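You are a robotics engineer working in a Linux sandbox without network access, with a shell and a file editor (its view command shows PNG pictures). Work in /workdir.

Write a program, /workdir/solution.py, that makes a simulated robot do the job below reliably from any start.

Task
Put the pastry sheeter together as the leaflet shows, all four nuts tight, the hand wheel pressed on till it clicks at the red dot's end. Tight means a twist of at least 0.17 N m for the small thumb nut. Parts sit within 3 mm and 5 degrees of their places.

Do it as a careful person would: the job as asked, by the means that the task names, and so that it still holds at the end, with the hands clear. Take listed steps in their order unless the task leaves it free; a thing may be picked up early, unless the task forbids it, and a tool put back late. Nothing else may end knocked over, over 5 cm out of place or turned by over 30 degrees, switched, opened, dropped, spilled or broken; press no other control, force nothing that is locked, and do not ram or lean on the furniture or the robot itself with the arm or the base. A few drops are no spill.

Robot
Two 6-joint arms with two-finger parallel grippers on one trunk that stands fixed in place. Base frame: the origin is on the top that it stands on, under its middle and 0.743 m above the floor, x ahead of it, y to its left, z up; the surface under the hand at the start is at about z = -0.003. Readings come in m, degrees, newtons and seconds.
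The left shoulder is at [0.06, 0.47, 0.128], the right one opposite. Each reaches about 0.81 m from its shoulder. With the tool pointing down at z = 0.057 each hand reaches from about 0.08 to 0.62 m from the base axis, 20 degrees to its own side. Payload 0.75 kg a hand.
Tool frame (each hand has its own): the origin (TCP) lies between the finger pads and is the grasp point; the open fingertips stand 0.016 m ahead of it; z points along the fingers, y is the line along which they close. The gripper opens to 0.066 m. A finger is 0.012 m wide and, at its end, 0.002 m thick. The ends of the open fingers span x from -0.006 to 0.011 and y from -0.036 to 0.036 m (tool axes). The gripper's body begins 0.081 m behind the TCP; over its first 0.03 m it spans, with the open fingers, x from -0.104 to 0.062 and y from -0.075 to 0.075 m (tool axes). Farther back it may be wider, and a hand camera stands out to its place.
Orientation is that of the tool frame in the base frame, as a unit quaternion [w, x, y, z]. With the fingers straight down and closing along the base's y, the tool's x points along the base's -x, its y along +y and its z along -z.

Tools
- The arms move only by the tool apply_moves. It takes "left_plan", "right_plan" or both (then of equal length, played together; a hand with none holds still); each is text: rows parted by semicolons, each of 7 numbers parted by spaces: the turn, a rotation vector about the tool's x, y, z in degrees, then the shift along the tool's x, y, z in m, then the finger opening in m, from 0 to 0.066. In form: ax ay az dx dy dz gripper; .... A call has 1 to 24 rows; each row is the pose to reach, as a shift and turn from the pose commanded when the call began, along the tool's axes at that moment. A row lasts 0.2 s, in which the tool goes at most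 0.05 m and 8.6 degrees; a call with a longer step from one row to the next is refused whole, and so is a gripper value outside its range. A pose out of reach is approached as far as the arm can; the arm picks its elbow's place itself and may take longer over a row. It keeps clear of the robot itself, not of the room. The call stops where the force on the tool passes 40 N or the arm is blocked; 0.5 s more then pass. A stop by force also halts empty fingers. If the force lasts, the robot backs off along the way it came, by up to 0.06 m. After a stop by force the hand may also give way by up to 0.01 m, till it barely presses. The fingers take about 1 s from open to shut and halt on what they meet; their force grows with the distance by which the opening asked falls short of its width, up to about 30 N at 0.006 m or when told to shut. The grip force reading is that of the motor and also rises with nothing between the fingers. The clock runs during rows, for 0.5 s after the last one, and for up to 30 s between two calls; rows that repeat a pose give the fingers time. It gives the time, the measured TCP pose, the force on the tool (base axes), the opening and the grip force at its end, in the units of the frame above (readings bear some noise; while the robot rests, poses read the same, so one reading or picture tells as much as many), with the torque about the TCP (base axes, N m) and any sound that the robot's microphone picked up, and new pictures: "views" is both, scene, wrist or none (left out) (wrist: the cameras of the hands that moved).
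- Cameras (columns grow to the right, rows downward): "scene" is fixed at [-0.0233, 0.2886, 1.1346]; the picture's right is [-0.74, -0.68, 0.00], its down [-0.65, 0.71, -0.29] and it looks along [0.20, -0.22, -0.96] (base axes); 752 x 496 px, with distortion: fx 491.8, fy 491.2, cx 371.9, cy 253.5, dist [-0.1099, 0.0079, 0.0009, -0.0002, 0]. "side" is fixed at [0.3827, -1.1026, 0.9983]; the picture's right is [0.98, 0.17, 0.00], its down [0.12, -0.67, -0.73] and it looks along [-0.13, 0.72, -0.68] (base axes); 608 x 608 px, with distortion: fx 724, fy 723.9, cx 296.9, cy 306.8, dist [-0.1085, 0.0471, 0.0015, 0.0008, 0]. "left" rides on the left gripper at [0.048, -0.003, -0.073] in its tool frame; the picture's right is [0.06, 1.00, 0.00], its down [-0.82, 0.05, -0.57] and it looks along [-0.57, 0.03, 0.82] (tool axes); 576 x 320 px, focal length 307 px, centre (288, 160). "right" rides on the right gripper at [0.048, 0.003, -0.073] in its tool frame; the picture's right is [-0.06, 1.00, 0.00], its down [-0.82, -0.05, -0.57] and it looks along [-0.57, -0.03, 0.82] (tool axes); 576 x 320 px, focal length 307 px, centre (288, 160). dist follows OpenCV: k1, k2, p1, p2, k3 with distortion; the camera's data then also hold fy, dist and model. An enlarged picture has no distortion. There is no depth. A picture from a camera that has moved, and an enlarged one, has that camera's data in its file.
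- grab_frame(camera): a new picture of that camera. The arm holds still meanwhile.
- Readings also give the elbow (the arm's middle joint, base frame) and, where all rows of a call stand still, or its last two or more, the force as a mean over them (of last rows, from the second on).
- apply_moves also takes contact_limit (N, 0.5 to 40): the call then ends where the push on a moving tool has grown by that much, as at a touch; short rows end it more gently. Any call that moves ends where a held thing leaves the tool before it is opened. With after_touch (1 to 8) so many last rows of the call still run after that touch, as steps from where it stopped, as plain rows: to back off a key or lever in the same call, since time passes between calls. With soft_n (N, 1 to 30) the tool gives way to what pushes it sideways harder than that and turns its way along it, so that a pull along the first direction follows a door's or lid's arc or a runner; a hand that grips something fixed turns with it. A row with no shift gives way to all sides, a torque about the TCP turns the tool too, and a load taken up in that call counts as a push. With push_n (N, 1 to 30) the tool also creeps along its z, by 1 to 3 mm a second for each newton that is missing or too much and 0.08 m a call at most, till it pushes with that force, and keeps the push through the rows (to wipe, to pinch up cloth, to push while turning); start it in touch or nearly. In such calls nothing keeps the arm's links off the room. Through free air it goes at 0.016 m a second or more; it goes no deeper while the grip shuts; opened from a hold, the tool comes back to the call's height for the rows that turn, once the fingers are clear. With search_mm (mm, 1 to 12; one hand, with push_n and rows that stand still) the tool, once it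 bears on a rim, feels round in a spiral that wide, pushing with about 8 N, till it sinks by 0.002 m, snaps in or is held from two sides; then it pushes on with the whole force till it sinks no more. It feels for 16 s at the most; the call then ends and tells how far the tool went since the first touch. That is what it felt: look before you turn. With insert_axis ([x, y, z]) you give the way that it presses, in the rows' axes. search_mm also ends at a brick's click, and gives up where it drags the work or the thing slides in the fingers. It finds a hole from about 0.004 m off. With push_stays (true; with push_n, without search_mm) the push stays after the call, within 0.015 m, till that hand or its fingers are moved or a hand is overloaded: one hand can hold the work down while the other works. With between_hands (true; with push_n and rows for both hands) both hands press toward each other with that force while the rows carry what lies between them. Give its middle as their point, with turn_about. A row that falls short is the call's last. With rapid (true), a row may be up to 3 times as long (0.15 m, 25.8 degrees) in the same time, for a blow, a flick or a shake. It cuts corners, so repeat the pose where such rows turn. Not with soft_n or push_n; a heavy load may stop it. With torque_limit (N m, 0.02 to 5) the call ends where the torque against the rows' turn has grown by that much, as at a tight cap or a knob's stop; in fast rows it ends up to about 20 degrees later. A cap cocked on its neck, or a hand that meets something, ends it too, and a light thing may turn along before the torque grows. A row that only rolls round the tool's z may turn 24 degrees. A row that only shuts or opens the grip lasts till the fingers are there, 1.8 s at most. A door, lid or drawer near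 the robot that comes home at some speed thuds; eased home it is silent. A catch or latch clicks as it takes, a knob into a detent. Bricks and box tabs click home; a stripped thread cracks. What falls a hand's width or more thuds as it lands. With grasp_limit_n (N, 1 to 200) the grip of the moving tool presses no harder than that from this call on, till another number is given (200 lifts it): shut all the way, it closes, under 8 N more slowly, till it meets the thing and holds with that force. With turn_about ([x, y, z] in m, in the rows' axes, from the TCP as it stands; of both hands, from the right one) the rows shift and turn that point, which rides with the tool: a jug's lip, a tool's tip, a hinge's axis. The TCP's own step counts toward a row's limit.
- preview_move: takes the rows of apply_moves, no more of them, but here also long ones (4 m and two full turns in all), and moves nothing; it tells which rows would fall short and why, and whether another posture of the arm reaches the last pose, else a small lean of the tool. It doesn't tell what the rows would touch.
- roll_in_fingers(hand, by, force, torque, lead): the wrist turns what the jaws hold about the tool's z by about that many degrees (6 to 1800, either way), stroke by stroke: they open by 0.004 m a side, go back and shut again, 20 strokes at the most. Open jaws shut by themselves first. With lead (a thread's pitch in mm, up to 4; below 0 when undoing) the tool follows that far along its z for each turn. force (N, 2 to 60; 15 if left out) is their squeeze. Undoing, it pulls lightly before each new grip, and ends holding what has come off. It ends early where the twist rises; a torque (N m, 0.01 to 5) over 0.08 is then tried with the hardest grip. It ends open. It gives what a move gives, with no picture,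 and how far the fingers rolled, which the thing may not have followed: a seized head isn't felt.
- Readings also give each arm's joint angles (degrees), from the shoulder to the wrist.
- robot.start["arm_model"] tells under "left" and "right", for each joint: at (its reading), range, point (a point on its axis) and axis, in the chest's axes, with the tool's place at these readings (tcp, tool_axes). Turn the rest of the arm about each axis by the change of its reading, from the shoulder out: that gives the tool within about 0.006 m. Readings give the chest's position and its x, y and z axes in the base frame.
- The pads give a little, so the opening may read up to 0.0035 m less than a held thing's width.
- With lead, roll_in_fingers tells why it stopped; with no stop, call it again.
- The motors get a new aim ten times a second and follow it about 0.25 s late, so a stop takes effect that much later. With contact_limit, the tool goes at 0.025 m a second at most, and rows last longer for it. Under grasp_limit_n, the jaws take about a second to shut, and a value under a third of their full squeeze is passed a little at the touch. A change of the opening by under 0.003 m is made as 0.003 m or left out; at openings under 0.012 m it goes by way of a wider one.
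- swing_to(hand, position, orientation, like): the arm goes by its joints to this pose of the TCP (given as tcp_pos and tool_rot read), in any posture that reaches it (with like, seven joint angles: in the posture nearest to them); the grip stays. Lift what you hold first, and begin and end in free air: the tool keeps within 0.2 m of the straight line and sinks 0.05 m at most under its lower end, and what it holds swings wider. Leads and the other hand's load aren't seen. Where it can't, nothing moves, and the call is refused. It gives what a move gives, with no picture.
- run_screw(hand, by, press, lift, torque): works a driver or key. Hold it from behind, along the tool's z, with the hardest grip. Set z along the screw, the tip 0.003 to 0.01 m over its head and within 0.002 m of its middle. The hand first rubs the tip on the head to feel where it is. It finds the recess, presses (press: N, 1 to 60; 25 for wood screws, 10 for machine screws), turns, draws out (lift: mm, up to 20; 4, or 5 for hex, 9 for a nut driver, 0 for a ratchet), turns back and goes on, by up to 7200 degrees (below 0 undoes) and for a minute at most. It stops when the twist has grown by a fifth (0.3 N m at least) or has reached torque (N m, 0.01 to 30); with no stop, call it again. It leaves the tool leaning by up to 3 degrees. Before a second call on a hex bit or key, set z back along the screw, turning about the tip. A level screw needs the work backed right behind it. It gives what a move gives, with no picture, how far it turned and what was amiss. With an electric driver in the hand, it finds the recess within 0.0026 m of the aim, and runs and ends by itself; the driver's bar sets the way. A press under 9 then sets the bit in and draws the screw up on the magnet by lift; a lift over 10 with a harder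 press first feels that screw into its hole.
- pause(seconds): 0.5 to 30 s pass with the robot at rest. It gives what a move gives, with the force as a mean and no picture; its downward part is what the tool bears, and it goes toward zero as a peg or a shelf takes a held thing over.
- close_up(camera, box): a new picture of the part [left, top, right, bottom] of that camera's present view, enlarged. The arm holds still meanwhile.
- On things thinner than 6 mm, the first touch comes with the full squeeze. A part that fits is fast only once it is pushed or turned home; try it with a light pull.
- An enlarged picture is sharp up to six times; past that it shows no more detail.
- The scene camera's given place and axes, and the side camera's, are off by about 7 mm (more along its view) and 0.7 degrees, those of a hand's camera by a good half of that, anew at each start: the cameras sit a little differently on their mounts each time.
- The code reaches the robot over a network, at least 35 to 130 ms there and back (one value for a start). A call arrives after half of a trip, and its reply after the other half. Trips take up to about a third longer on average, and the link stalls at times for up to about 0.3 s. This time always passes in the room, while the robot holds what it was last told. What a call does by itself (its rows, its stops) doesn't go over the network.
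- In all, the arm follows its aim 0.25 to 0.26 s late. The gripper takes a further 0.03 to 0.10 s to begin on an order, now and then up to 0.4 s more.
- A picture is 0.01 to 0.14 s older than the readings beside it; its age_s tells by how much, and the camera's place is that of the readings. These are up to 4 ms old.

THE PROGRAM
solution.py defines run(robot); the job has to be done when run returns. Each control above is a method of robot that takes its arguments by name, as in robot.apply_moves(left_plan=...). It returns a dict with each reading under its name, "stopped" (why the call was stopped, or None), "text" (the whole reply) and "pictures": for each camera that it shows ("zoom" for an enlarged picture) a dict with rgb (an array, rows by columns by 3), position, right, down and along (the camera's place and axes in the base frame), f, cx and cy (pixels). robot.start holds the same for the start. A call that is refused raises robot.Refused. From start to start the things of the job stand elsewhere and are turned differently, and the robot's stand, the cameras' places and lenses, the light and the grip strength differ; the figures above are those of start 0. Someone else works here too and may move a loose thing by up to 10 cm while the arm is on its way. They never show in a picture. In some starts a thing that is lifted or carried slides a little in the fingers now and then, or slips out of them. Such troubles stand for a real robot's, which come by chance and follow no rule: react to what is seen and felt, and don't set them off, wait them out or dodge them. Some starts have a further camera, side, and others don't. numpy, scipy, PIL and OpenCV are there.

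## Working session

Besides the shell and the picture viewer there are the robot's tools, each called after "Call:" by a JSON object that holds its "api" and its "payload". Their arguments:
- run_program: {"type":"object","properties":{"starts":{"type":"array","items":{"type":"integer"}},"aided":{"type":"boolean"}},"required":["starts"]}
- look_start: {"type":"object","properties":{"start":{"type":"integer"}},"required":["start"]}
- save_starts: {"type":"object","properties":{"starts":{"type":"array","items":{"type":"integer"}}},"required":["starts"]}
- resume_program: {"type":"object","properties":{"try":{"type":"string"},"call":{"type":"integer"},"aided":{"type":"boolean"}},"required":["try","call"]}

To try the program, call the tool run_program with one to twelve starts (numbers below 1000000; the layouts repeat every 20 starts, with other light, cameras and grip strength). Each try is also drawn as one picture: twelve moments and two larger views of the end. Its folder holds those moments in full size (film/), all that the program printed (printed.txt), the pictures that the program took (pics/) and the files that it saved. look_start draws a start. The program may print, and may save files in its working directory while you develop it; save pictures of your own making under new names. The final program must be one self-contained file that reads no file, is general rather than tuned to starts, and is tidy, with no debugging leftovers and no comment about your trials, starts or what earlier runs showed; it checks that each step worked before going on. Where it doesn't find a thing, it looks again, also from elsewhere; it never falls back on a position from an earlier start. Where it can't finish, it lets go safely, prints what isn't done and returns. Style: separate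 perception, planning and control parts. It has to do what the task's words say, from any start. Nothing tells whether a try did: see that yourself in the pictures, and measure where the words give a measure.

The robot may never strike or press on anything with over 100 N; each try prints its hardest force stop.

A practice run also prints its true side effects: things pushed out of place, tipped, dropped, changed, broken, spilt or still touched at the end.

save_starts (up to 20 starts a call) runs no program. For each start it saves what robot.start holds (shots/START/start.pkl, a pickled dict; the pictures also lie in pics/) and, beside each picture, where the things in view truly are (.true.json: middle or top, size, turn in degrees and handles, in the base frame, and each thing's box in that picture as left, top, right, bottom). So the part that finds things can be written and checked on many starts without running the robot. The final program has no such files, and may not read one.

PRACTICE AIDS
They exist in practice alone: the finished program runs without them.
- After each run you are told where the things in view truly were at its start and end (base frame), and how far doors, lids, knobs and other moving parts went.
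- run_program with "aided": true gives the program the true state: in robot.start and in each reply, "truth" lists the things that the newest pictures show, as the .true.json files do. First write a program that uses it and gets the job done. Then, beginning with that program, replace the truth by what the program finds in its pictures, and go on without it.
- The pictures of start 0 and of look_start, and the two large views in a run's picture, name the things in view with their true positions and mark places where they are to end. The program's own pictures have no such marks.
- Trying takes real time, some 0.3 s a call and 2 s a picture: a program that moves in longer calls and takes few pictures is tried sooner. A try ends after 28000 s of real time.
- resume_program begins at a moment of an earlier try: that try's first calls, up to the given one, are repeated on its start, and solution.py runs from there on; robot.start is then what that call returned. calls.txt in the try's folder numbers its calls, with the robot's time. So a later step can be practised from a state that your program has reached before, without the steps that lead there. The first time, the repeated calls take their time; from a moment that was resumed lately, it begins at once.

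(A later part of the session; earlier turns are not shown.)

```bash
cd /workdir && cat src/c_rkit.py src/d_track.py
```

```text
# =============================================================================
# The kit: how each part is held, how it can lie and how it goes into its seat
# =============================================================================

@dataclass(eq=False)
class Grip:
    tool: np.ndarray    # the tool's pose in the part's axes
    width: float
    cost: float


def grips_round(point, closing, width, depth, cost=0.0, step=7.5):
    """Grips from all round a closing line, the fingertips this deep past a point (mm)."""
    point, closing = np.asarray(point, float), np.asarray(closing, float)
    first = -EZ if abs(closing[2]) < 0.01 else -EX
    grips = []
    for angle in np.arange(0, 360, step):
        along = rotation(closing * angle * DEG) @ first
        axes = np.column_stack([np.cross(closing, along), closing, along])
        grips.append(Grip(pose(axes, (point + depth * along) * MM), width * MM, cost))
    return grips


def at(x, y, z, yaw=0):
    return shift(np.array([x, y, z]) * MM) @ turn(EZ, yaw)


@dataclass(eq=False)
class Part:
    """All lengths are for a kit of the nominal size."""
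    seats: list         # poses in the frame, one for each such part
    way: list           # poses from the seat that lead to it; the last is just clear of it
    play: tuple         # the errors that the last may have: degrees about x, y, z, then mm
    drop: float         # from how high above its seat it may slide down by itself, mm
    grips: list         # with the fingertips, not the tool's origin, at their place
    twins: list         # the turns that leave it looking the same
    faces: list         # the turns that lay it on each face, the upright first


HALF_TURN = [SAME, turn(EZ, 180)]
OVER, ON_X, ON_Y = turn(EX, 180), turn(EY, 90), turn(EX, 90)


def also_upside_down(height):
    return spun([SAME, turn(EX, 180, (0, 0, height * MM / 2))], 180)


def block_part(seat, height, depth, drop, twins, faces):
    return Part([at(end * 85, 0, seat) for end in SIDES], [at(0, 0, 134 - seat), at(0, 0, 113 - seat)],
                (2.5, 1.2, 1.0, 0.45, 1.3, 1.3), drop,
                grips_round((0, 0, height / 2), EX, 19.1, depth), twins, faces)


def roller_part(seat, twins):
    grips = [grip for s in SIDES for grip in grips_round((0, 0, 0), s * EY, 36.2, 8)]
    return Part([at(0, 0, seat)], [at(0, 0, 136 - seat), at(0, 0, 9)], (30, 0.8, 0.9, 0.9, 1.8, 2.5), 1,
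                grips, twins, [SAME])


BOARD_LEAN = turn(EX, -8)

# In the order of the leaflet.
PARTS = {
    "pan": Part([at(0, 0, 12)], [at(0, 10, 124), at(0, 10, 45), at(0, 0, 6)], (3, 1.2, 0.8, 1.2, 1.2, 2), 1,
                [grip for x in (0, -12, 12) for grip in grips_round((x, 0, 7.5), EY, 46, 4, abs(x) / 30)],
                HALF_TURN, [SAME]),
    "brass bearing": block_part(28, 17.9, 2, 24, HALF_TURN, [SAME, OVER, ON_X, ON_Y]),
    "steel roller": roller_part(46, [SAME]),
    "blue block": block_part(45.9, 38.9, -3, 12, also_upside_down(38.9), [SAME, ON_X, ON_Y]),
    "white roller": roller_part(84.8, HALF_TURN),
    "black bearing": block_part(84.8, 24.3, 2, 6, HALF_TURN, [SAME, OVER, ON_X, ON_Y]),
    "board": Part([at(0, 49, 12), at(0, -49, 12, 180)],
                  [at(0, 16, 42) @ BOARD_LEAN, at(0, 0, 17) @ BOARD_LEAN], (1.5, 1.2, 1, 1.1, 1.1, 1.3), 10,
                  grips_round((0, 0, 45.3), EY, 56, 3), HALF_TURN, [SAME]),
    "guard": Part([at(0, -30.1, 70.2)], [at(0, 0, 62), at(0, 0, 43)], (2, 0.7, 0.7, 0.6, 1.2, 1.3), 4,
                  grips_round((0, 0, 22), EY, 4, 4), also_upside_down(35.2), [SAME]),
    "bar": Part([at(end * 85, 0, 110.2) for end in SIDES], [at(0, 0, 36), at(0, 0, 21)],
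                (2, 2.5, 1.2, 0.8, 0.8, 1.2), 4,
                grips_round((0, 0, 5), EX, 18, 2) + grips_round((0, 0, 5), EX, 18, 0, 0.5),
                also_upside_down(10), [SAME, ON_X]),
    "nut": Part([at(end * 85, s * 26, 120.2) for end in SIDES for s in SIDES], [at(0, 0, 25), at(0, 0, 11)],
                (2, 2, 30, 0.8, 0.8, 1.2), 8, grips_round((0, 0, 10), EX, 22.6, 4.5),
                spun([SAME], 15), [SAME, OVER, ON_Y]),
    "wheel": Part([at(124.4, 0, 46)], [at(32, 0, 0), at(13, 0, 0)], (30, 1.5, 1.5, 1.2, 0.7, 0.7), 0,
                  [grip for T in spun([SAME], 30, axis=EX)
                   for grip in grips_round((17, 0, 20.2), T[:3, 1], 12.1, 4, step=15)],
                  [SAME], [turn(EY, -90)]),
}


class Kit:
    """The parts at the size that they have here."""

    def __init__(self, scale):
        self.scale = scale

    def shape(self, kind):
        return shape_of(kind, self.scale)

    def sized(self, T):
        return pose(T[:3, :3], self.scale * T[:3, 3])

    @functools.lru_cache(maxsize=None)
    def grips(self, kind):
        """The grips in which nothing but the pads touches the part."""
        grips = [Grip(self.sized(grip.tool) @ shift(-FINGERTIP), grip.width * self.scale, grip.cost)
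                 for grip in PARTS[kind].grips]
        return [grip for grip in grips
                if self.shape(kind).gap_to(hand_at(grip.width + 4 * MM), grip.tool, 2 * MM) > 1 * MM]

    def twins(self, kind):
        return [self.sized(T) for T in PARTS[kind].twins]

    def lie(self, kind, face):
        """The pose in which a part lies with this turn on a level of zero."""
        return shift(-moved(face, self.shape(kind).points)[:, 2].min() * EZ) @ face


@dataclass(eq=False)
class Thing:
    kind: str
    shape: Shape
    where: np.ndarray   # in the room; in the frame once it is seated
    doubt: float = 6.0  # mm


class World:
    """What is known of the table and the things on it."""

    def __init__(self):
        self.level = -0.005
        self.kit = self.frame = self.leaflet = None
        self.loose, self.stands, self.seated = [], [], []

    def assembly(self):
        return [(self.frame.shape, SAME)] + [(thing.shape, thing.where) for thing in self.seated]

    def bodies(self, but=None):
        """The shape and pose of everything but one thing, and the berth to give it."""
        bodies = [(thing.shape, thing.where, thing.doubt * MM)
                  for thing in self.loose + self.stands + [self.leaflet] if thing not in (but, None)]
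        if self.frame not in (but, None):
            bodies += [(shape, self.frame.where @ T, 0.5 * MM) for shape, T in self.assembly()]
        return bodies


# =============================================================================
# Perception
# =============================================================================

class Picture:
    """A picture without distortion, and the pose of the camera that took it."""

    def __init__(self, data, camera=None):
        self.rgb = np.ascontiguousarray(data["rgb"], np.uint8)
        self.f, self.centre = float(data["f"]), np.array([data["cx"], data["cy"]], float)
        self.size = np.array(self.rgb.shape[1::-1])
        self.lens = np.array([[self.f, 0, data["cx"]], [0, data.get("fy", self.f), data["cy"]],
                              [0, 0, 1]])
        self.distortion = np.asarray(data.get("dist", np.zeros(5)), float)
        if self.distortion.any():
            plain = self.lens.copy()
            plain[1, 1] = self.f
            self.rgb = cv2.undistort(self.rgb, self.lens, self.distortion, None, plain)
        axes = np.column_stack([data["right"], data["down"], data["along"]])
        self.told = pose(Rotation.from_matrix(axes).as_matrix(), data["position"])
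        self.camera = self.told if camera is None else camera
        self.tones = cv2.GaussianBlur(self.rgb.astype(np.float32) @ TONE_AXES, (0, 0), 0.7)
        self.seen = np.ones(self.rgb.shape[:2], bool)
        self._fields = {}

    def pixels(self, points):
        local = moved(inverse(self.camera), points)
        return self.centre + self.f * local[..., :2] / np.maximum(local[..., 2:], 1e-4)

    def rays(self, pixels):
        flat = (np.asarray(pixels, float) - self.centre) / self.f
        return np.concatenate([flat, np.ones_like(flat[..., :1])], -1) @ self.camera[:3, :3].T

    def on_level(self, pixels, z):
        rays, eye = self.rays(pixels), self.camera[:3, 3]
        return eye + rays * (z - eye[2]) / np.minimum(rays[..., 2:], -1e-6)

    def holds(self, pixels, margin=2):
        return ((pixels >= margin) & (pixels <= self.size - margin)).all(-1)

    def sample(self, image, pixels):
        grid = (np.asarray(pixels) - 0.5).astype(np.float32).reshape(len(pixels), -1, 2)
        values = cv2.remap(image, grid, None, cv2.INTER_LINEAR, borderMode=cv2.BORDER_REPLICATE)
        return values.reshape(np.shape(pixels)[:-1] + image.shape[2:])

    def edge_field(self, cell):
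        """For eight directions, how clearly an edge runs through each cell of pixels."""
        if cell not in self._fields:
            tones = cv2.GaussianBlur(self.tones, (0, 0), 0.5 + 0.15 * cell)
            dx, dy = (cv2.Sobel(tones, cv2.CV_32F, *order, scale=0.125) for order in ((1, 0), (0, 1)))
            xx, yy, xy = (dx * dx).sum(2), (dy * dy).sum(2), (dx * dy).sum(2)
            power = xx + yy + 1e-6
            clear = power / (power + max(2.0 ** 2, 6 * np.median(power)))
            layers = []
            for angle in np.arange(8) * np.pi / 4:
                agree = np.maximum((np.cos(angle) * (xx - yy) + np.sin(angle) * 2 * xy) / power, 0)
                layer = cv2.blur((clear * agree ** 2).astype(np.float32), (cell | 1, cell | 1))
                layers.append(layer[cell // 2::cell, cell // 2::cell])
            self._fields[cell] = np.array(layers)
        return self._fields[cell]


# Brightness and two colour differences; colour counts more, as shadows have none.
TONE_AXES = np.array([[0.33, 0.8, 0.4], [0.34, -0.8, 0.4], [0.33, 0, -0.8]], np.float32)


def visible_edges(picture, members, where, screens=()):
    """The edge points of a rigid group of (shape, pose in the group) that a picture
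    shows past the screens, (shape, pose in the room); all in the group's axes."""
    eye = moved(inverse(where), picture.camera[:3, 3])
    blockers = [(shape, T, -0.05 * MM) for shape, T in members]
    blockers += [(shape, inverse(where) @ T, grown) for shape, T, grown in screens]
    found = []
    for index, (shape, T) in enumerate(members):
        points, tangents, rim = shape.outline(moved(inverse(T), eye))
        found.append(np.c_[moved(T, points), tangents @ T[:3, :3].T, rim, np.full(len(rim), index)])
    found = np.vstack(found)
    found = found[picture.holds(picture.pixels(moved(where, found[:, :3])), 3)]
    for index, (shape, T, grown) in enumerate(blockers):
        back = inverse(T)
        hidden = shape.hides(moved(back, found[:, :3]), moved(back, eye), grown)
        found = found[~hidden | (found[:, 7] == index)]
    return found[:, :3], found[:, 3:6], found[:, 6] > 0


def drawn(picture, where, points, tangents):
    """Where edge points fall in a picture, and the edges' normals there."""
    pixels = picture.pixels(moved(where, points))
    along = unit(picture.pixels(moved(where, points + 0.1 * MM * tangents)) - pixels)
    return pixels, along[:, ::-1] * (1, -1)


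def direction_bins(normals):
    return np.round(np.arctan2(normals[:, 1], normals[:, 0]) * 8 / np.pi).astype(int) % 8


def thinned(pixels, normals, cell):
    keys = np.floor(pixels / cell).astype(int) @ (8, 80000) + direction_bins(normals)
    return np.unique(keys, return_index=True)[1]


class EdgeMatches:
    """For each visible edge point of a model, the edges of a picture that lie near it."""
    CHOICES = 4

    def __init__(self, picture, members, where, screens, reach):
        points, tangents, rim = visible_edges(picture, members, where, screens)
        pixels, normals = drawn(picture, where, points, tangents)
        keep = thinned(pixels, normals, 3)
        self.picture, self.points, self.rim = picture, points[keep], rim[keep]
        self.pixels, self.normals = pixels[keep], normals[keep]
        self.offsets = self.clarity = np.zeros((0, self.CHOICES))
        if len(keep):
            self._search(int(reach) + 2)

    def _search(self, reach):
        across = np.arange(-reach - 1, reach + 2)[None, :, None, None] * self.normals[:, None, None]
        tangents = (self.normals[:, ::-1] * (1, -1))[:, None, None]
        grid = self.pixels[:, None, None] + across + np.arange(-2, 3)[:, None] * tangents
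        tones = self.picture.sample(self.picture.tones, grid)
        profile = tones.mean(2)
        slope = np.linalg.norm(profile[:, 2:] - profile[:, :-2], axis=2) / 2
        sideways = np.linalg.norm(tones[:, 1:-1, 3:].sum(2) - tones[:, 1:-1, :2].sum(2), axis=2) / 6
        before, here, after = slope[:, :-2], slope[:, 1:-1], slope[:, 2:]
        strongest = cv2.dilate(slope, np.ones((1, 7), np.uint8))[:, 1:-1]
        peak = (here > before) & (here >= after) & (here > 0.3 * strongest)
        peak &= here > 2 * sideways[:, 1:-1]
        floor = max(1.5, 2.5 * np.quantile(slope, 0.3))
        clarity = peak * here ** 2 / (here ** 2 + floor ** 2) * np.sqrt(here / (strongest + 1e-6))
        offsets = np.arange(1 - reach, reach) + 0.5 * (after - before) / np.maximum(
            2 * here - before - after, 1e-6)
        best = np.argsort(-clarity, axis=1)[:, :self.CHOICES]
        self.clarity = np.take_along_axis(clarity, best, 1)
        self.offsets = np.where(self.clarity > 0, np.take_along_axis(offsets, best, 1), 99)

    def residuals(self, where, tolerance):
        """Each point's distance from its likeliest edge, the trust in that edge, and
        how the distance changes with a step of the pose."""
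        to_camera = inverse(self.picture.camera) @ where
        local = moved(to_camera, self.points)
        flat = local[:, :2] / local[:, 2:]
        gone = ((self.picture.centre + self.picture.f * flat - self.pixels) * self.normals).sum(1)
        misses = self.offsets - gone[:, None]
        trust = self.clarity * np.exp(-0.5 * (misses / tolerance) ** 2)
        choice = np.arange(len(gone)), trust.argmax(1)
        pull = np.c_[self.normals, -(flat * self.normals).sum(1)] * self.picture.f / local[:, 2:]
        pull = pull @ to_camera[:3, :3]
        return misses[choice], trust[choice], np.c_[np.cross(self.points, pull), pull]


class Fit:
    """A fitted pose, its covariance in its own axes, and how well the edges agree."""

    def __init__(self, where, covariance, score, count, strain):
        self.where, self.covariance = where, covariance
        self.score, self.count, self.strain = score, count, strain


def fit_edges(pictures, members, prior, covariance, screens=(), start=None, reaches=(8, 4, 2)):
    """Pulls a model onto the edges of the pictures, against a Gaussian prior."""
    stiffness = np.linalg.inv(covariance)
    where = prior if start is None else start
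    for reach in reaches:
        matches = [EdgeMatches(picture, members, where, screens, reach) for picture in pictures]
        worth = np.concatenate([np.where(match.rim, 1.0, 0.5) for match in matches])
        for tolerance in np.maximum(reach * np.array([0.6, 0.45, 0.35, 0.25]), 0.7):
            misses, trust, slopes = map(np.concatenate, zip(
                *(match.residuals(where, tolerance) for match in matches)))
            weighted = slopes.T * trust * worth / (1.4 * tolerance) ** 2
            firmness = weighted @ slopes + stiffness
            stray = to_step(inverse(prior) @ where)
            where = where @ from_step(np.linalg.solve(firmness, weighted @ misses - stiffness @ stray))
    trust = np.concatenate([match.residuals(where, 1.0)[1] for match in matches])
    return Fit(where, np.linalg.inv(firmness), trust @ worth / (worth.sum() + 3), len(worth),
               np.sqrt(stray @ stiffness @ stray))


def slide(field, cell, steps, pixels, normals, worth):
    """Slides a drawing over a padded edge field; gives the score of each shift."""
    windows = np.lib.stride_tricks.sliding_window_view(field, (2 * steps + 1,) * 2, axis=(1, 2))
    columns, rows = np.clip(pixels // cell, 0, np.array(windows.shape[2:0:-1]) - 1).astype(int).T
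    return np.tensordot(worth / (worth.sum() + 3), windows[direction_bins(normals), rows, columns], 1)


def guesses(picture, members, prior, covariance, screens=(), count=3, most=150):
    """Searches a picture coarsely within three standard deviations of a prior pose.

    The drawing of the model is bent in the ways that the prior allows, and each
    bent drawing is slid over the picture. Gives the best (score, pose) pairs."""
    points, tangents, rim = visible_edges(picture, members, prior, screens)
    keep = thinned(*drawn(picture, prior, points, tangents), 3)
    keep = keep[::len(keep) // 250 + 1]
    if len(keep) < 10:
        return []
    points, tangents = points[keep], tangents[keep]
    worth = np.where(rim[keep], 1.0, 0.5).astype(np.float32)
    pixels = picture.pixels(moved(prior, points))
    root = np.linalg.cholesky(covariance)
    flow = np.stack([picture.pixels(moved(prior @ from_step(0.01 * step), points)) - pixels
                     for step in root.T], -1) / 0.01
    _, sizes, modes = np.linalg.svd((flow - flow.mean(0)).reshape(-1, 6), full_matrices=False)
    sizes = np.maximum(sizes / np.sqrt(len(points)), 1e-6)
    for cell in (2, 3, 4, 6, 8, 12):
        halves = np.minimum((2.5 * sizes / cell + 0.5).astype(int), 10)
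        if np.prod(2 * halves + 1) <= most:
            break
    grid = np.array(list(itertools.product(*(range(-half, half + 1) for half in halves))))
    grid = grid * cell / sizes
    steps = int(min(3 * np.linalg.norm(flow.mean(0), 2), 150) / cell) + 1
    field = np.pad(picture.edge_field(cell), ((0, 0), (steps, steps), (steps, steps)))
    tried = []
    for amounts in grid[np.linalg.norm(grid, axis=1) < 4]:
        bent, normals = drawn(picture, prior @ from_step(root @ (amounts @ modes)), points, tangents)
        _, score, _, peak = cv2.minMaxLoc(slide(field, cell, steps, bent, normals, worth))
        tried.append((score * (1 - 0.005 * amounts @ amounts), bent + cell * (np.array(peak) - steps)))
    chosen = []
    for score, aim in sorted(tried, key=lambda entry: -entry[0]):
        if len(chosen) < count and all(np.abs(aim - other).mean() > cell for _, other in chosen):
            chosen.append((score, aim))
    flow = flow.reshape(-1, 6)
    firmness = flow.T @ flow + 4 * cell ** 2 * np.eye(6)
    results = []
    for score, aim in chosen:
        amounts = np.zeros(6)
        for _ in range(4):
            miss = aim - picture.pixels(moved(prior @ from_step(root @ amounts), points))
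            amounts += np.linalg.solve(firmness, flow.T @ miss.ravel() - 4 * cell ** 2 * amounts)
        results.append((score, prior @ from_step(root @ amounts)))
    return results


def locate(pictures, members, prior, covariance, screens=(), count=3):
    """The best fit of a model near a prior pose; the first picture serves the search."""
    starts = [start for _, start in guesses(pictures[0], members, prior, covariance, screens, count)]
    fits = [fit_edges(pictures[:1], members, prior, covariance, screens, start, (6, 3))
            for start in starts or [prior]]
    best = max(fits, key=lambda fit: fit.score - 0.002 * fit.strain ** 2)
    reaches = (3, 2) if len(pictures) == 1 else (8, 4, 2)
    return fit_edges(pictures, members, prior, covariance, screens, best.where, reaches)
```

```bash
cd /workdir && cat src/e_find.py src/f_calib.py
```

```text
def plan_view(pictures, xs, ys, level, grain=0.8 * MM):
    """Joins a picture and enlargements of it into one that looks straight down on
    this part of the table, with the given size of a pixel."""
    eye = pictures[0].camera[:3, 3]
    size = int((ys[1] - ys[0]) / grain), int((xs[1] - xs[0]) / grain)
    view = dict(position=eye, right=-EY, down=-EX, along=-EZ, f=(eye[2] - level) / grain,
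                cx=(ys[1] - eye[1]) / grain, cy=(xs[1] - eye[0]) / grain)
    to_rays = np.array([[0, -1, view["cy"] - 0.5], [-1, 0, view["cx"] - 0.5], [0, 0, -view["f"]]])
    joined = seen = None
    for picture in pictures:
        lens = np.c_[picture.f * np.eye(3, 2), np.r_[picture.centre - 0.5, 1]]
        warp = lens @ picture.camera[:3, :3].T @ to_rays
        layer = cv2.warpPerspective(picture.rgb, warp, size, borderMode=cv2.BORDER_REPLICATE,
                                    flags=cv2.INTER_CUBIC | cv2.WARP_INVERSE_MAP).astype(np.float32)
        inside = cv2.warpPerspective(np.ones(picture.rgb.shape[:2], np.uint8), warp, size,
                                     flags=cv2.INTER_NEAREST | cv2.WARP_INVERSE_MAP) > 0
        if joined is None:
            joined, seen = layer, inside
        elif (inside & seen).any():
            inside &= seen
            old, new = (cv2.blur((image + 8) * inside[..., None], (121, 121))[inside]
                        for image in (joined, layer))
            joined[inside] = layer[inside] * old / new
    joined[~seen] = cv2.blur(joined, (61, 61))[~seen]
    result = Picture(dict(view, rgb=np.clip(joined, 0, 255)))
    result.seen = seen
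    return result


# Colours against the table's, as logarithms of brightness, red to green and green
# to blue: the usual value, then how far it may stray.
HUE_AXES = np.array([[1 / 3, 1, 0], [1 / 3, -1, 1], [1 / 3, 0, -1]], np.float32)
COLOURS = {
    "black": ((-1.1, -0.01, -0.06), (0.35, 0.08, 0.09)),
    "steel": ((-0.05, -0.03, -0.085), (0.35, 0.06, 0.07)),
    "white": ((0.08, 0, -0.05), (0.18, 0.06, 0.07)),
    "wood": ((-0.25, 0.1, 0.13), (0.25, 0.07, 0.1)),
    "brass": ((-0.3, 0.13, 0.42), (0.3, 0.11, 0.17)),
    "green": ((-0.25, -0.28, -0.01), (0.3, 0.11, 0.09)),
    "blue": ((-0.77, -0.3, -0.5), (0.35, 0.22, 0.2)),
    "red": ((-0.7, 0.75, 0.03), (0.35, 0.3, 0.2)),
    "brown": ((-1.0, 0.13, 0.02), (0.35, 0.1, 0.1)),
}


def hues(picture):
    """Each pixel's colour against that of the table, which fills most of a picture."""
    logs = np.log(picture.rgb + np.float32(10)) @ HUE_AXES
    some = logs[::4, ::4][picture.seen[::4, ::4]]
    return logs - np.median(some[some[:, 0] >= np.quantile(some[:, 0], 0.4)], 0)


def likeness(values, colour):
    usual, stray = COLOURS[colour]
    return np.exp(-0.5 * (((values - usual) / stray) ** 2).sum(-1))


def silhouette(picture, shape, where, colour=None):
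    mask = np.zeros(picture.rgb.shape[:2], np.uint8)
    for corners, own in zip(shape.corners, shape.colours):
        corners = moved(where, corners)
        if colour in (None, own) and moved(inverse(picture.camera), corners)[:, 2].min() > 0.01:
            cv2.fillConvexPoly(mask, cv2.convexHull(picture.pixels(corners).astype(np.int32)), 1)
    return mask


def colour_agreement(picture, shades, shape, where, screens=()):
    """From 0 to 1: has the picture the shape's main colour where the shape stands?"""
    mask = cv2.erode(silhouette(picture, shape, where, shape.colours[0]), None) > 0
    for screen, T, _ in screens:
        mask &= silhouette(picture, screen, T) == 0
    if mask.sum() < 20:
        return 0.0
    return float(likeness(np.median(shades[mask], 0), shape.colours[0]) ** 0.12)


class Search:
    """Looks for things in a plan view; what has been found is ruled out for the next."""

    def __init__(self, view, level):
        self.view, self.level, self.shades = view, level, hues(view)
        self.grain = (view.camera[2, 3] - level) / view.f
        self.taken = ~view.seen

    def rule_out(self, shape, where):
        self.taken |= silhouette(self.view, shape, where) > 0

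    def share_in_view(self, shape, where):
        return self.view.holds(self.view.pixels(moved(where, shape.edges[::5, :3]))).mean()

    def presence(self, colour, cell):
        """For each cell of pixels, whether there is something of this colour near it."""
        shades = cv2.blur(self.shades, (3, 3))[cell // 2::cell, cell // 2::cell]
        like = likeness(shades, colour) * ~self.taken[cell // 2::cell, cell // 2::cell]
        like = cv2.dilate(like, np.ones((5, 5), np.uint8))
        return (like > 0.08) * like ** 0.12

    def laid_at(self, shape, lie, pixel):
        middle = moved(lie, shape.middle)
        return shift(self.view.on_level(pixel, self.level + middle[2]) - middle) @ lie

    def rough_poses(self, members, lies, count):
        """Slides the drawing of each way to lie over the view, piece by piece, as the
        perspective changes from one piece to the next."""
        view, shape = self.view, members[0][0]
        cell = int(np.clip(round(shape.radius / self.grain / 15), 2, 10))
        height = np.ptp(moved(lies[0], np.vstack(shape.corners))[:, 2])
        steps = int(np.clip(2 * view.f * self.grain / height, 12, 50))
        field = np.pad(view.edge_field(cell), ((0, 0), (steps, steps), (steps, steps)))
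        presence = np.pad(self.presence(shape.colours[0], cell), steps)
        scores, ways = np.zeros(presence.shape), np.zeros(presence.shape, int)
        unsearched = presence > 0
        while unsearched.any():
            density = cv2.blur(unsearched.astype(np.float32), (2 * steps + 1,) * 2)
            density += 0.01 * cv2.blur(density, (steps | 1,) * 2)
            column, row = cv2.minMaxLoc(density[steps:-steps, steps:-steps])[3]
            piece = np.s_[row:row + 2 * steps + 1, column:column + 2 * steps + 1]
            for way, lie in enumerate(lies):
                where = self.laid_at(shape, lie, cell * (np.array([column, row]) + 0.5))
                points, tangents, rim = visible_edges(view, members, where)
                pixels, normals = drawn(view, where, points, tangents)
                keep = thinned(pixels, normals, 2 * cell)
                worth = np.where(rim[keep], 1.0, 0.4).astype(np.float32)
                local = slide(field, cell, steps, pixels[keep], normals[keep], worth)
                local *= presence[piece] * self.share_in_view(shape, where)
                ways[piece][local > scores[piece]] = way
                scores[piece] = np.maximum(scores[piece], local)
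            unsearched[piece] = False
        for _ in range(count):
            _, score, _, peak = cv2.minMaxLoc(scores)
            if score > 0:
                cv2.circle(scores, peak, 4, 0, -1)
                yield self.laid_at(shape, lies[ways[peak[::-1]]], cell * (np.array(peak) - steps + 0.5))

    def find(self, members, lies, count=1):
        """The fits of a model that lies on the table in one of the given ways, best first."""
        shape, fits = members[0][0], []
        for where in self.rough_poses(members, lies, 5 + 5 * count):
            sight = np.r_[0, 0, 0, moved(inverse(where), self.view.camera[:3, 3])] * 0.015
            doubt = carried(pose(where[:3, :3].T), spread((1, 1, 5), 4)) + np.outer(sight, sight)
            reaches = (12, 6, 3, 2) if shape.radius > 0.12 else (6, 4, 3, 2)
            fit = fit_edges([self.view], members, where, doubt, reaches=reaches)
            covered = silhouette(self.view, shape, fit.where) > 0
            if covered.any() and self.taken[covered].mean() < 0.5:
                fit.score *= colour_agreement(self.view, self.shades, shape, fit.where)
                fit.score *= self.share_in_view(shape, fit.where)
                fits.append(fit)
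        kept = []
        for fit in sorted(fits, key=lambda fit: -fit.score):
            pixel = self.view.pixels(moved(fit.where, shape.middle))
            if all(np.linalg.norm(pixel - other) * self.grain > 0.6 * shape.radius for _, other in kept):
                kept.append((fit, pixel))
        return [fit for fit, _ in kept]

    def find_with_size(self, kind, lies):
        """Finds a thing of unknown size; gives the score, the size and the pose.

        A model that fits above or below the table is too small or too large by as much."""
        fits = [(fit, size) for size in (0.94, 1.0, 1.06)
                for fit in self.find([(shape_of(kind, size), SAME)], lies, 0)]
        if not fits:
            return 0.0, None, None
        fit, size = max(fits, key=lambda entry: entry[0].score)
        eye = self.view.camera[:3, 3]
        growth = (eye[2] - self.level) / (eye[2] - fit.where[2, 3])
        place = eye + growth * (fit.where[:3, 3] - eye)
        return fit.score, round(size * growth, 3), shift(place) @ turn(EZ, heading(fit.where[:3, 0]))


@functools.lru_cache(maxsize=None)
def fingertips(opening):
    solids = finger_solids(opening)[:2]
    for solid in solids:
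        solid.edges = solid.edges[solid.edges[:, 2] > -20]
    return Shape(solids)


def true_mount(pictures, mount, opening):
    """A hand camera's pose in the tool, from where the open fingers are in its pictures."""
    for picture in pictures:
        picture.camera = mount
    members, doubt = [(fingertips(round(opening / MM)), SAME)], carried(mount, spread(0.4, 4))
    fits = [locate(pictures[first:] + pictures[:first], members, SAME, doubt, count=5) for first in (0, 1)]
    return inverse(max(fits, key=lambda fit: fit.score).where) @ mount


class Calibration:
    """Finds the errors of the joint readings, the frame's pose and the kit's size from
    how the frame looks to both hands' cameras in various postures.

    The unknowns: six offsets for each arm and the flex of shoulder and elbow, all in
    degrees, the frame's shift in mm and turn in degrees, and its growth in percent."""
    STRAY = np.array([1.2, 0.8, 0.8, 2, 2, 3.5] * 2 + [0.04, 0.04, 12, 12, 6, 1.5, 1.5])

    def __init__(self, frame, mounts):
        self.rough_frame, self.mounts, self.views = frame, mounts, []
        self.values, self.covariance = np.zeros(len(self.STRAY)), np.diag(self.STRAY ** 2)

    @staticmethod
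    def errors(values, hand):
        return values[:12].reshape(2, 6)[HANDS.index(hand)], np.r_[0, values[12:14], 0, 0, 0]

    def frame(self, values):
        return shift(values[14:17] * MM) @ self.rough_frame @ turn(EZ, values[17])

    @staticmethod
    def growth(values):
        return 1 + values[18] / 100

    def seen(self, values, hand, readings, torques):
        """The pose that a model of the rough size seems to have from the camera."""
        offsets, flex = self.errors(values, hand)
        T = inverse(forward(hand, readings + offsets + flex * torques) @ self.mounts[hand]) @ self.frame(values)
        return pose(T[:3, :3], T[:3, 3] / self.growth(values))

    def expectation(self, *posture):
        """How the frame should seem to stand from the camera, and the covariance of that."""
        middle = self.seen(self.values, *posture)
        slopes = np.array([to_step(inverse(middle) @ self.seen(self.values + 0.01 * step, *posture))
                           for step in np.eye(len(self.values))]).T / 0.01
        return middle, slopes @ self.covariance @ slopes.T + carried(inverse(middle), spread(0.4, 2))

    def add(self, posture, fit):
        noise = fit.covariance + carried(inverse(fit.where), spread(0.2, 0.8))
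        self.views.append((posture, inverse(fit.where), np.linalg.inv(np.linalg.cholesky(noise))))
        result = least_squares(self.misses, self.values, loss="soft_l1", f_scale=2, x_scale=self.STRAY,
                               ftol=1e-4)
        self.values, self.covariance = result.x, np.linalg.inv(result.jac.T @ result.jac)

    def misses(self, values):
        return np.concatenate([values / self.STRAY] + [
            weights @ to_step(back @ self.seen(values, *posture)) for posture, back, weights in self.views])
```

```bash
cd /workdir && cat src/g_plan.py src/h_arm.py
```

```text
# =============================================================================
# Planning
# =============================================================================

WIDEST = 0.066
NEVER = float("inf")


class Room:
    """What a hand and its load must keep clear of."""
    AMPLE = 15 * MM

    def __init__(self, world, but=None, more=()):
        self.level = world.level
        self.bodies = world.bodies(but) + [(stand_shape(), SAME, 8 * MM), *more]
        self.back = (world.leaflet.where[0, 3] if world.leaflet else 0.45) + 0.19

    def clearance(self, tool, opening, load=None):
        """The least distance from anything; a load is a shape and its pose in the tool."""
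        least = self.AMPLE
        for shape, T in [(hand_at(opening), SAME)] + ([load] if load else []):
            where = tool @ T
            points = moved(where, shape.points)
            least = min(least, self.back - points[:, 0].max(), 0.6 - np.abs(points[:, 1]).max(),
                        points[:, 2].min() - self.level)
            back = inverse(where)
            for other, U, berth in self.bodies:
                least = min(least, shape.gap_to(other, back @ U, self.AMPLE + berth) - berth)
        return least


def posture_cost(hand, tool):
    """Low for a tool that points down, well within the arm's reach and ranges."""
    far = np.linalg.norm(wrist_of(hand, tool))
    lean = angle_between(tool[:3, 2], -EZ)
    if not 0.14 < far < 0.597 or lean > 70:
        return NEVER
    joints = joints_for(hand, tool)
    spare = min((joints - LOWEST).min(), (HIGHEST - joints).min(), joints[4] - 8)
    if spare < 7:
        return NEVER
    return (lean / 35) ** 2 + (max(0, far - 0.56) / 0.022) ** 2 + (max(0, 20 - spare) / 13) ** 2


def nearness_cost(clearance):
    return NEVER if clearance < 1 * MM else 3 * MM / clearance


def wider(width, by=16 * MM):
    return min(WIDEST, width + by)


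def cheapest(options, further_cost, bound=NEVER):
    """Of (cost, option) pairs, the cheapest one once a cost that is slow to work out is added."""
    best = None
    for cost, option in sorted(options, key=lambda entry: entry[0]):
        if cost >= bound:
            break
        cost += further_cost(option)
        if cost < bound:
            bound, best = cost, option
    return (NEVER, None) if best is None else (bound, best)


def within_reach(hand, tool, far=0.59):
    """The same pose, drawn in level toward the shoulder if it is too far out."""
    wrist = wrist_of(hand, tool)
    flat = np.linalg.norm(wrist[:2])
    most = math.sqrt(max(far ** 2 - wrist[2] ** 2, 0.01))
    return shift(np.r_[wrist[:2] * (np.clip(flat, 0.13, most) / flat - 1), 0]) @ tool


def joint_steps(hand, start, goal, pace):
    """Even steps from one set of angles to another, none longer than the pace or 7 degrees."""
    coarse = [forward(hand, joints) for joints in np.linspace(start, goal, 5)]
    count = sum(max(np.divide(gap(A, B), (pace, 7))) for A, B in zip(coarse, coarse[1:]))
    return list(np.linspace(start, goal, int(count) + 2)[1:])


def route(room, hand, start, goal, opening, load=None):
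    """Tool poses between which the arm can go by its joints without touching anything."""
    ends = [(T[:3, 3], min(0.7 * free, free) - 0.5 * MM)
            for T in (start, goal) for free in [room.clearance(T, opening, load)]]

    def is_free(A, B):
        a, b = joints_for(hand, A), joints_for(hand, B)
        for joints in joint_steps(hand, a, b, 12 * MM):
            T = forward(hand, joints)
            needed = min(12 * MM, *(free + 0.12 * np.linalg.norm(T[:3, 3] - end) for end, free in ends))
            if room.clearance(T, opening, load) < needed:
                return False
        return True

    def exits(tool):
        """Chains of poses that lead from one end up into free air."""
        for height in (0.09, 0.17, 0.22, 0.28):
            rise = max(height - tool[2, 3], 0)
            top = within_reach(hand, shift(rise * EZ) @ tool)
            sides = [[]] + [[within_reach(hand, shift(step) @ tool, 0.596)] for step in (
                0.03 * EZ, -0.05 * tool[:3, 2], *(T[:3, :3] @ (0.04, 0, 0.02) for T in spun([SAME], 45)))]
            for chain in (side + [top] for side in sides):
                if all(posture_cost(hand, B) < NEVER and is_free(A, B) for A, B in zip([tool] + chain, chain)):
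                    yield chain
                    break

    if is_free(start, goal):
        return [goal]
    outs, ins = [[]], [[]]
    for out, into in itertools.zip_longest(exits(start), exits(goal)):
        pairs = [(out, other) for other in ins if out]
        outs += [out] if out else []
        pairs += [(other, into) for other in outs if into]
        ins += [into] if into else []
        for first, last in pairs:
            if is_free(([start] + first)[-1], ([goal] + last)[-1]):
                return first + last[::-1] + [goal]
    first, last = (chain + [within_reach(hand, ([T] + chain)[-1], 0.46)]
                   for T, chain in ((start, outs[-1]), (goal, ins[-1])))
    poses = [start] + first + last[::-1] + [goal]
    return poses[1:] if all(is_free(A, B) for A, B in zip(poses, poses[1:])) else None


@dataclass(eq=False)
class Carry:
    """One hand takes a thing from one pose and lets go of it at another."""
    thing: Thing
    hand: str
    grip: Grip
    start: np.ndarray
    seat: np.ndarray = None     # in the frame; else it is only set down at spot
    spot: np.ndarray = None
    drop: float = 0.0
    cost: float = 0.0


class Planner:
    """Chooses the hand and the grip for a part, and where to set it down between two grips."""

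    def __init__(self, world, thing, seat):
        self.world, self.kit, self.thing = world, world.kit, thing
        self.part, self.room = PARTS[thing.kind], Room(world, but=thing)
        self.seat, self.grips = seat, world.kit.grips(thing.kind)

    def taking(self, hand, grip, where, bound=NEVER):
        """The cost of gripping the thing where it lies, and the twin pose to grip."""
        def nearness(start):
            tool = start @ grip.tool
            return (nearness_cost(self.room.clearance(tool, wider(grip.width)))
                    + 0.2 * posture_cost(hand, shift(0.025 * EZ) @ tool))

        starts = [where @ twin for twin in self.kit.twins(self.thing.kind)]
        return cheapest([(0.6 * posture_cost(hand, T @ grip.tool), T) for T in starts], nearness, bound)

    def way(self, twin):
        """The thing's poses in the frame on its way to the seat."""
        return [self.seat @ self.kit.sized(T) @ twin for T in self.part.way]

    def drop(self, grip, twin):
        """How far short of the seat the hand has to let go, and the cost of that."""
        def nearness(drop):
            where = self.seat @ pose(self.part.way[-1][:3, :3], drop * EZ) @ twin
            return nearness_cost(self.room.clearance(self.world.frame.where @ where @ grip.tool,
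                                                     wider(grip.width, 5 * MM)))

        return cheapest([(drop / 12, drop * MM) for drop in np.arange(self.part.drop, -1, -3)], nearness)

    @functools.lru_cache(maxsize=None)
    def seating(self, hand, grip):
        """The cost of seating the thing in this grip, and which way round to do it."""
        def tools(twin):
            return [self.world.frame.where @ T @ grip.tool for T in self.way(twin)]

        def nearness(twin):
            return self.drop(grip, twin)[0] + 0.5 * max(
                nearness_cost(self.room.clearance(T, grip.width)) for T in tools(twin))

        twins = spun([SAME], 15, axis=EX) if self.thing.kind == "wheel" else self.kit.twins(self.thing.kind)
        return cheapest([(grip.cost + max(posture_cost(hand, T) for T in tools(twin)), twin)
                         for twin in twins], nearness)

    def straight_in(self, where, bound=NEVER):
        best = None
        for hand, grip in itertools.product(HANDS, self.grips):
            if any(posture_cost(hand, where @ twin @ grip.tool) < NEVER
                   for twin in self.kit.twins(self.thing.kind)):
                seating, twin = self.seating(hand, grip)
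                taking, start = self.taking(hand, grip, where, bound - seating) if twin is not None else (NEVER, None)
                if start is not None:
                    bound = taking + seating
                    best = hand, grip, start, twin
        if best is None:
            return None
        hand, grip, start, twin = best
        turned = Grip(twin @ grip.tool, grip.width, grip.cost)
        if self.thing.kind == "wheel":
            return Carry(self.thing, hand, grip, start, self.seat @ twin, cost=bound)
        return Carry(self.thing, hand, turned, start @ inverse(twin), self.seat,
                     drop=self.drop(grip, twin)[1], cost=bound)

    def spots(self, count):
        """Random poses on the table with free room round them."""
        chance = np.random.default_rng(0)
        for _ in range(count):
            face = self.part.faces[chance.integers(len(self.part.faces)) * (chance.random() < 0.3)]
            place = chance.uniform(0.06, 0.5), chance.uniform(-0.32, 0.32), self.world.level
            spot = shift(place) @ turn(EZ, chance.uniform(0, 360)) @ self.kit.lie(self.thing.kind, face)
            back = inverse(spot)
            if all(self.thing.shape.gap_to(other, back @ U, 0.03) > 0.022 for other, U, _ in self.room.bodies):
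                yield spot

    def by_way_of_the_table(self, bound):
        """The first of two carries that bring the thing to its seat."""
        firsts = [(cost + grip.cost, hand, grip, start) for hand in HANDS for grip in self.grips
                  for cost, start in [self.taking(hand, grip, self.thing.where)] if start is not None]
        best = None
        for spot in self.spots(900):
            cost, first = cheapest([(cost, rest) for cost, *rest in firsts],
                                   lambda first: self.taking(first[0], first[1], spot)[0], bound - 1)
            second = first and self.straight_in(spot, bound - cost)
            if second:
                bound = cost + second.cost
                best = Carry(self.thing, *first, spot=self.taking(*first[:2], spot)[1], cost=bound)
        return best


def next_carry(world, things, seat):
    """The next move toward getting one of these like things into a seat."""
    planners = [Planner(world, thing, seat) for thing in things]
    carries = [planner.straight_in(planner.thing.where) for planner in planners]
    best = min(filter(None, carries), key=lambda carry: carry.cost, default=None)
    bound = best.cost - 2 if best else NEVER
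    for planner in planners:
        detour = planner.by_way_of_the_table(bound) if bound > 4 else None
        if detour:
            best, bound = detour, detour.cost
    return best


def viewpoint(mount, target, azimuth, elevation, distance):
    """The tool pose from which the hand's camera sees a point clear of the fingers."""
    along = -turn(EZ, azimuth)[:3, :3] @ turn(EY, -elevation)[:3, 0]
    right = unit(np.cross(EZ, along))
    camera = pose(np.column_stack([right, np.cross(along, right), along]), target - distance * along)
    return camera @ turn(EX, -6) @ inverse(mount)


def viewpoints(room, hand, mount, target, distances):
    """The reachable, free tool poses that look at a point, the easiest first."""
    poses = [viewpoint(mount, target, azimuth, elevation, distance) for distance in distances
             for azimuth in range(0, 360, 20) for elevation in (40, 52, 64, 76)]
    poses = sorted(poses, key=lambda T: posture_cost(hand, T))
    return (T for T in poses if posture_cost(hand, T) < 3 and room.clearance(T, WIDEST) >= 0.9 * Room.AMPLE)


# =============================================================================
# Control
# =============================================================================

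class Setback(Exception):
    """A step did not work; it may be worth another go."""


class Lag:
    """Learns by how much each joint must be over-commanded against weight and friction."""

    def __init__(self):
        self.factors = np.array([(0, 0, 0.24, 0), (0, -0.14, 0.1, 0.08), (0, -0.16, 0.25, 0.08),
                                 (0, -0.8, 0.2, 0), (0, -0.5, 0.15, 0), (0, 0, 0.42, 0)])
        self.covariance = np.tile(np.diag([0.15, 0.02, 0.06, 0.012]) ** 2, (6, 1, 1))

    @staticmethod
    def terms(torques, senses):
        return np.c_[np.ones(6), torques, senses, senses * np.abs(torques)]

    def expected(self, torques, senses):
        return (self.terms(torques, senses) * self.factors).sum(1)

    def forget(self, degrees):
        self.covariance[:, 0, 0] += degrees ** 2

    def learn(self, torques, senses, lags):
        misses = np.clip(lags - self.expected(torques, senses), -1, 1) * (senses != 0)
        for joint in np.flatnonzero(misses):
            terms = self.terms(torques, senses)[joint]
            gain = self.covariance[joint] @ terms
            variance = terms @ gain + 0.15 ** 2
            self.factors[joint] += gain * misses[joint] / variance
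            self.covariance[joint] -= np.outer(gain, gain) / variance


class Arm:
    """One arm: where its tool truly is, and moves that get it where it is wanted."""

    def __init__(self, robot, hand):
        self.robot, self.hand = robot, hand
        self.offsets, self.flex = np.zeros(6), np.zeros(6)
        self.trim = SAME            # what the camera shows to be left over at this place
        self.lag = Lag()
        self.held = self.hold = None    # the thing in the fingers, and its pose in the tool
        self.read(robot.start)
        self.aim, self.aim_known, self.opening = self.told, False, self.width
        self.mount = inverse(self.told) @ Picture(robot.start["pictures"][hand]).told

    def read(self, reply):
        w, x, y, z = reply[f"{self.hand}_tool_rot"]
        self.told = pose(Rotation.from_quat([x, y, z, w]).as_matrix(), reply[f"{self.hand}_tcp_pos"])
        self.readings = joints_for(self.hand, self.told)
        self.torques = gravity_torques(self.hand, self.readings)
        self.width = reply[f"{self.hand}_gripper_width"]
        self.force = np.array(reply[f"{self.hand}_ft_force"])
        self.moment = np.array(reply[f"{self.hand}_moment"])
        self.reply = reply
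        return reply

    @property
    def joints(self):
        return self.readings + self.offsets + self.flex * self.torques

    @property
    def tool(self):
        return forward(self.hand, self.joints) @ self.trim

    @property
    def load(self):
        return self.held and (self.held.shape, self.hold)

    def swing(self, aim):
        x, y, z, w = Rotation.from_matrix(aim[:3, :3]).as_quat().tolist()
        like = np.insert(joints_for(self.hand, aim), 2, 0).tolist()
        reply = self.read(self.robot.swing_to(hand=self.hand, position=aim[:3, 3].tolist(),
                                              orientation=[w, x, y, z], like=like))
        self.aim, self.aim_known = (self.told, False) if reply["stopped"] else (aim, True)

    def send(self, aims, **options):
        """Commands these poses as rows; gives why the arm stopped early, if it did."""
        rows, last = [], self.aim
        for aim in aims:
            count = int(max(np.divide(gap(last, aim), (0.048, 8.3)))) + 1
            rows += [between(last, aim, (index + 1) / count) for index in range(count)]
            last = aim
        for first in range(0, len(rows), 24):
            batch = rows[first:first + 24]
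            steps = [to_step(inverse(self.aim) @ aim) / (DEG, DEG, DEG, 1, 1, 1) for aim in batch]
            plan = "; ".join(" ".join(f"{value:.6f}" for value in (*step, self.opening)) for step in steps)
            stopped = self.read(self.robot.apply_moves(**{f"{self.hand}_plan": plan}, **options))["stopped"]
            self.aim = batch[-1]
            if stopped:
                self.lose_aim()
                return stopped
        return None

    def lose_aim(self):
        self.aim = forward(self.hand, self.readings + self.lag.expected(self.torques, np.zeros(6)))
        self.aim_known = False
        self.lag.forget(0.5)

    def follow(self, path, touching=False, **options):
        """Goes through true joint angles, one set a row."""
        start, aims = self.joints, []
        for before, joints in zip([start] + path, path):
            senses = np.sign(joints - before) * (np.abs(joints - before) * len(path) > 0.06)
            torques = gravity_torques(self.hand, joints)
            aimed = joints - self.offsets - self.flex * torques + self.lag.expected(torques, senses)
            aims.append(forward(self.hand, np.clip(aimed, LOWEST + 0.5, HIGHEST - 0.5)))
        stopped = self.send(aims + aims[-1:], **options)
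        self.lag.forget(min(0.04 + 0.004 * np.abs(path[-1] - start).max(), 0.15))
        if not (stopped or touching):
            self.lag.learn(torques, senses, aimed - self.readings)
        return stopped

    def move(self, *tools, pace=0.015, **options):
        """Takes the tool along straight lines through these poses."""
        path, last = [], self.tool
        for tool in tools:
            count = int(max(np.divide(gap(last, tool), (pace, 7)))) + 1
            path += [between(last, tool, (index + 1) / count) for index in range(count)]
            last = tool
        return self.follow([joints_for(self.hand, T @ inverse(self.trim)) for T in path], **options)

    def settle(self, tool, tolerance=1.0 * MM, tries=4):
        """Moves till the readings say that the tool is there."""
        for _ in range(tries):
            far, degrees = gap(self.tool, tool)
            if far < tolerance and degrees < 1:
                return
            self.move(tool)

    def travel(self, room, goal):
        """Goes to a pose round everything that stands in the way."""
        if not self.aim_known:
            self.swing(self.aim)
        poses = route(room, self.hand, self.tool, goal, max(self.width, self.opening), self.load)
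        if poses is None:
            raise Setback("there is no free way for the arm")
        if gap(self.tool, goal)[0] > 0.12:
            self.trim = SAME
        path = [self.joints]
        for T in poses:
            joints = joints_for(self.hand, T @ inverse(self.trim))
            path += joint_steps(self.hand, path[-1], joints, 0.025 if self.held else 0.035)
            path.insert(-1, 0.3 * path[-2] + 0.7 * joints)
        if self.follow(path[1:]):
            raise Setback("the arm was stopped on its way")

    def set_fingers(self, opening):
        self.opening = opening
        self.send([self.aim] * 2)
```

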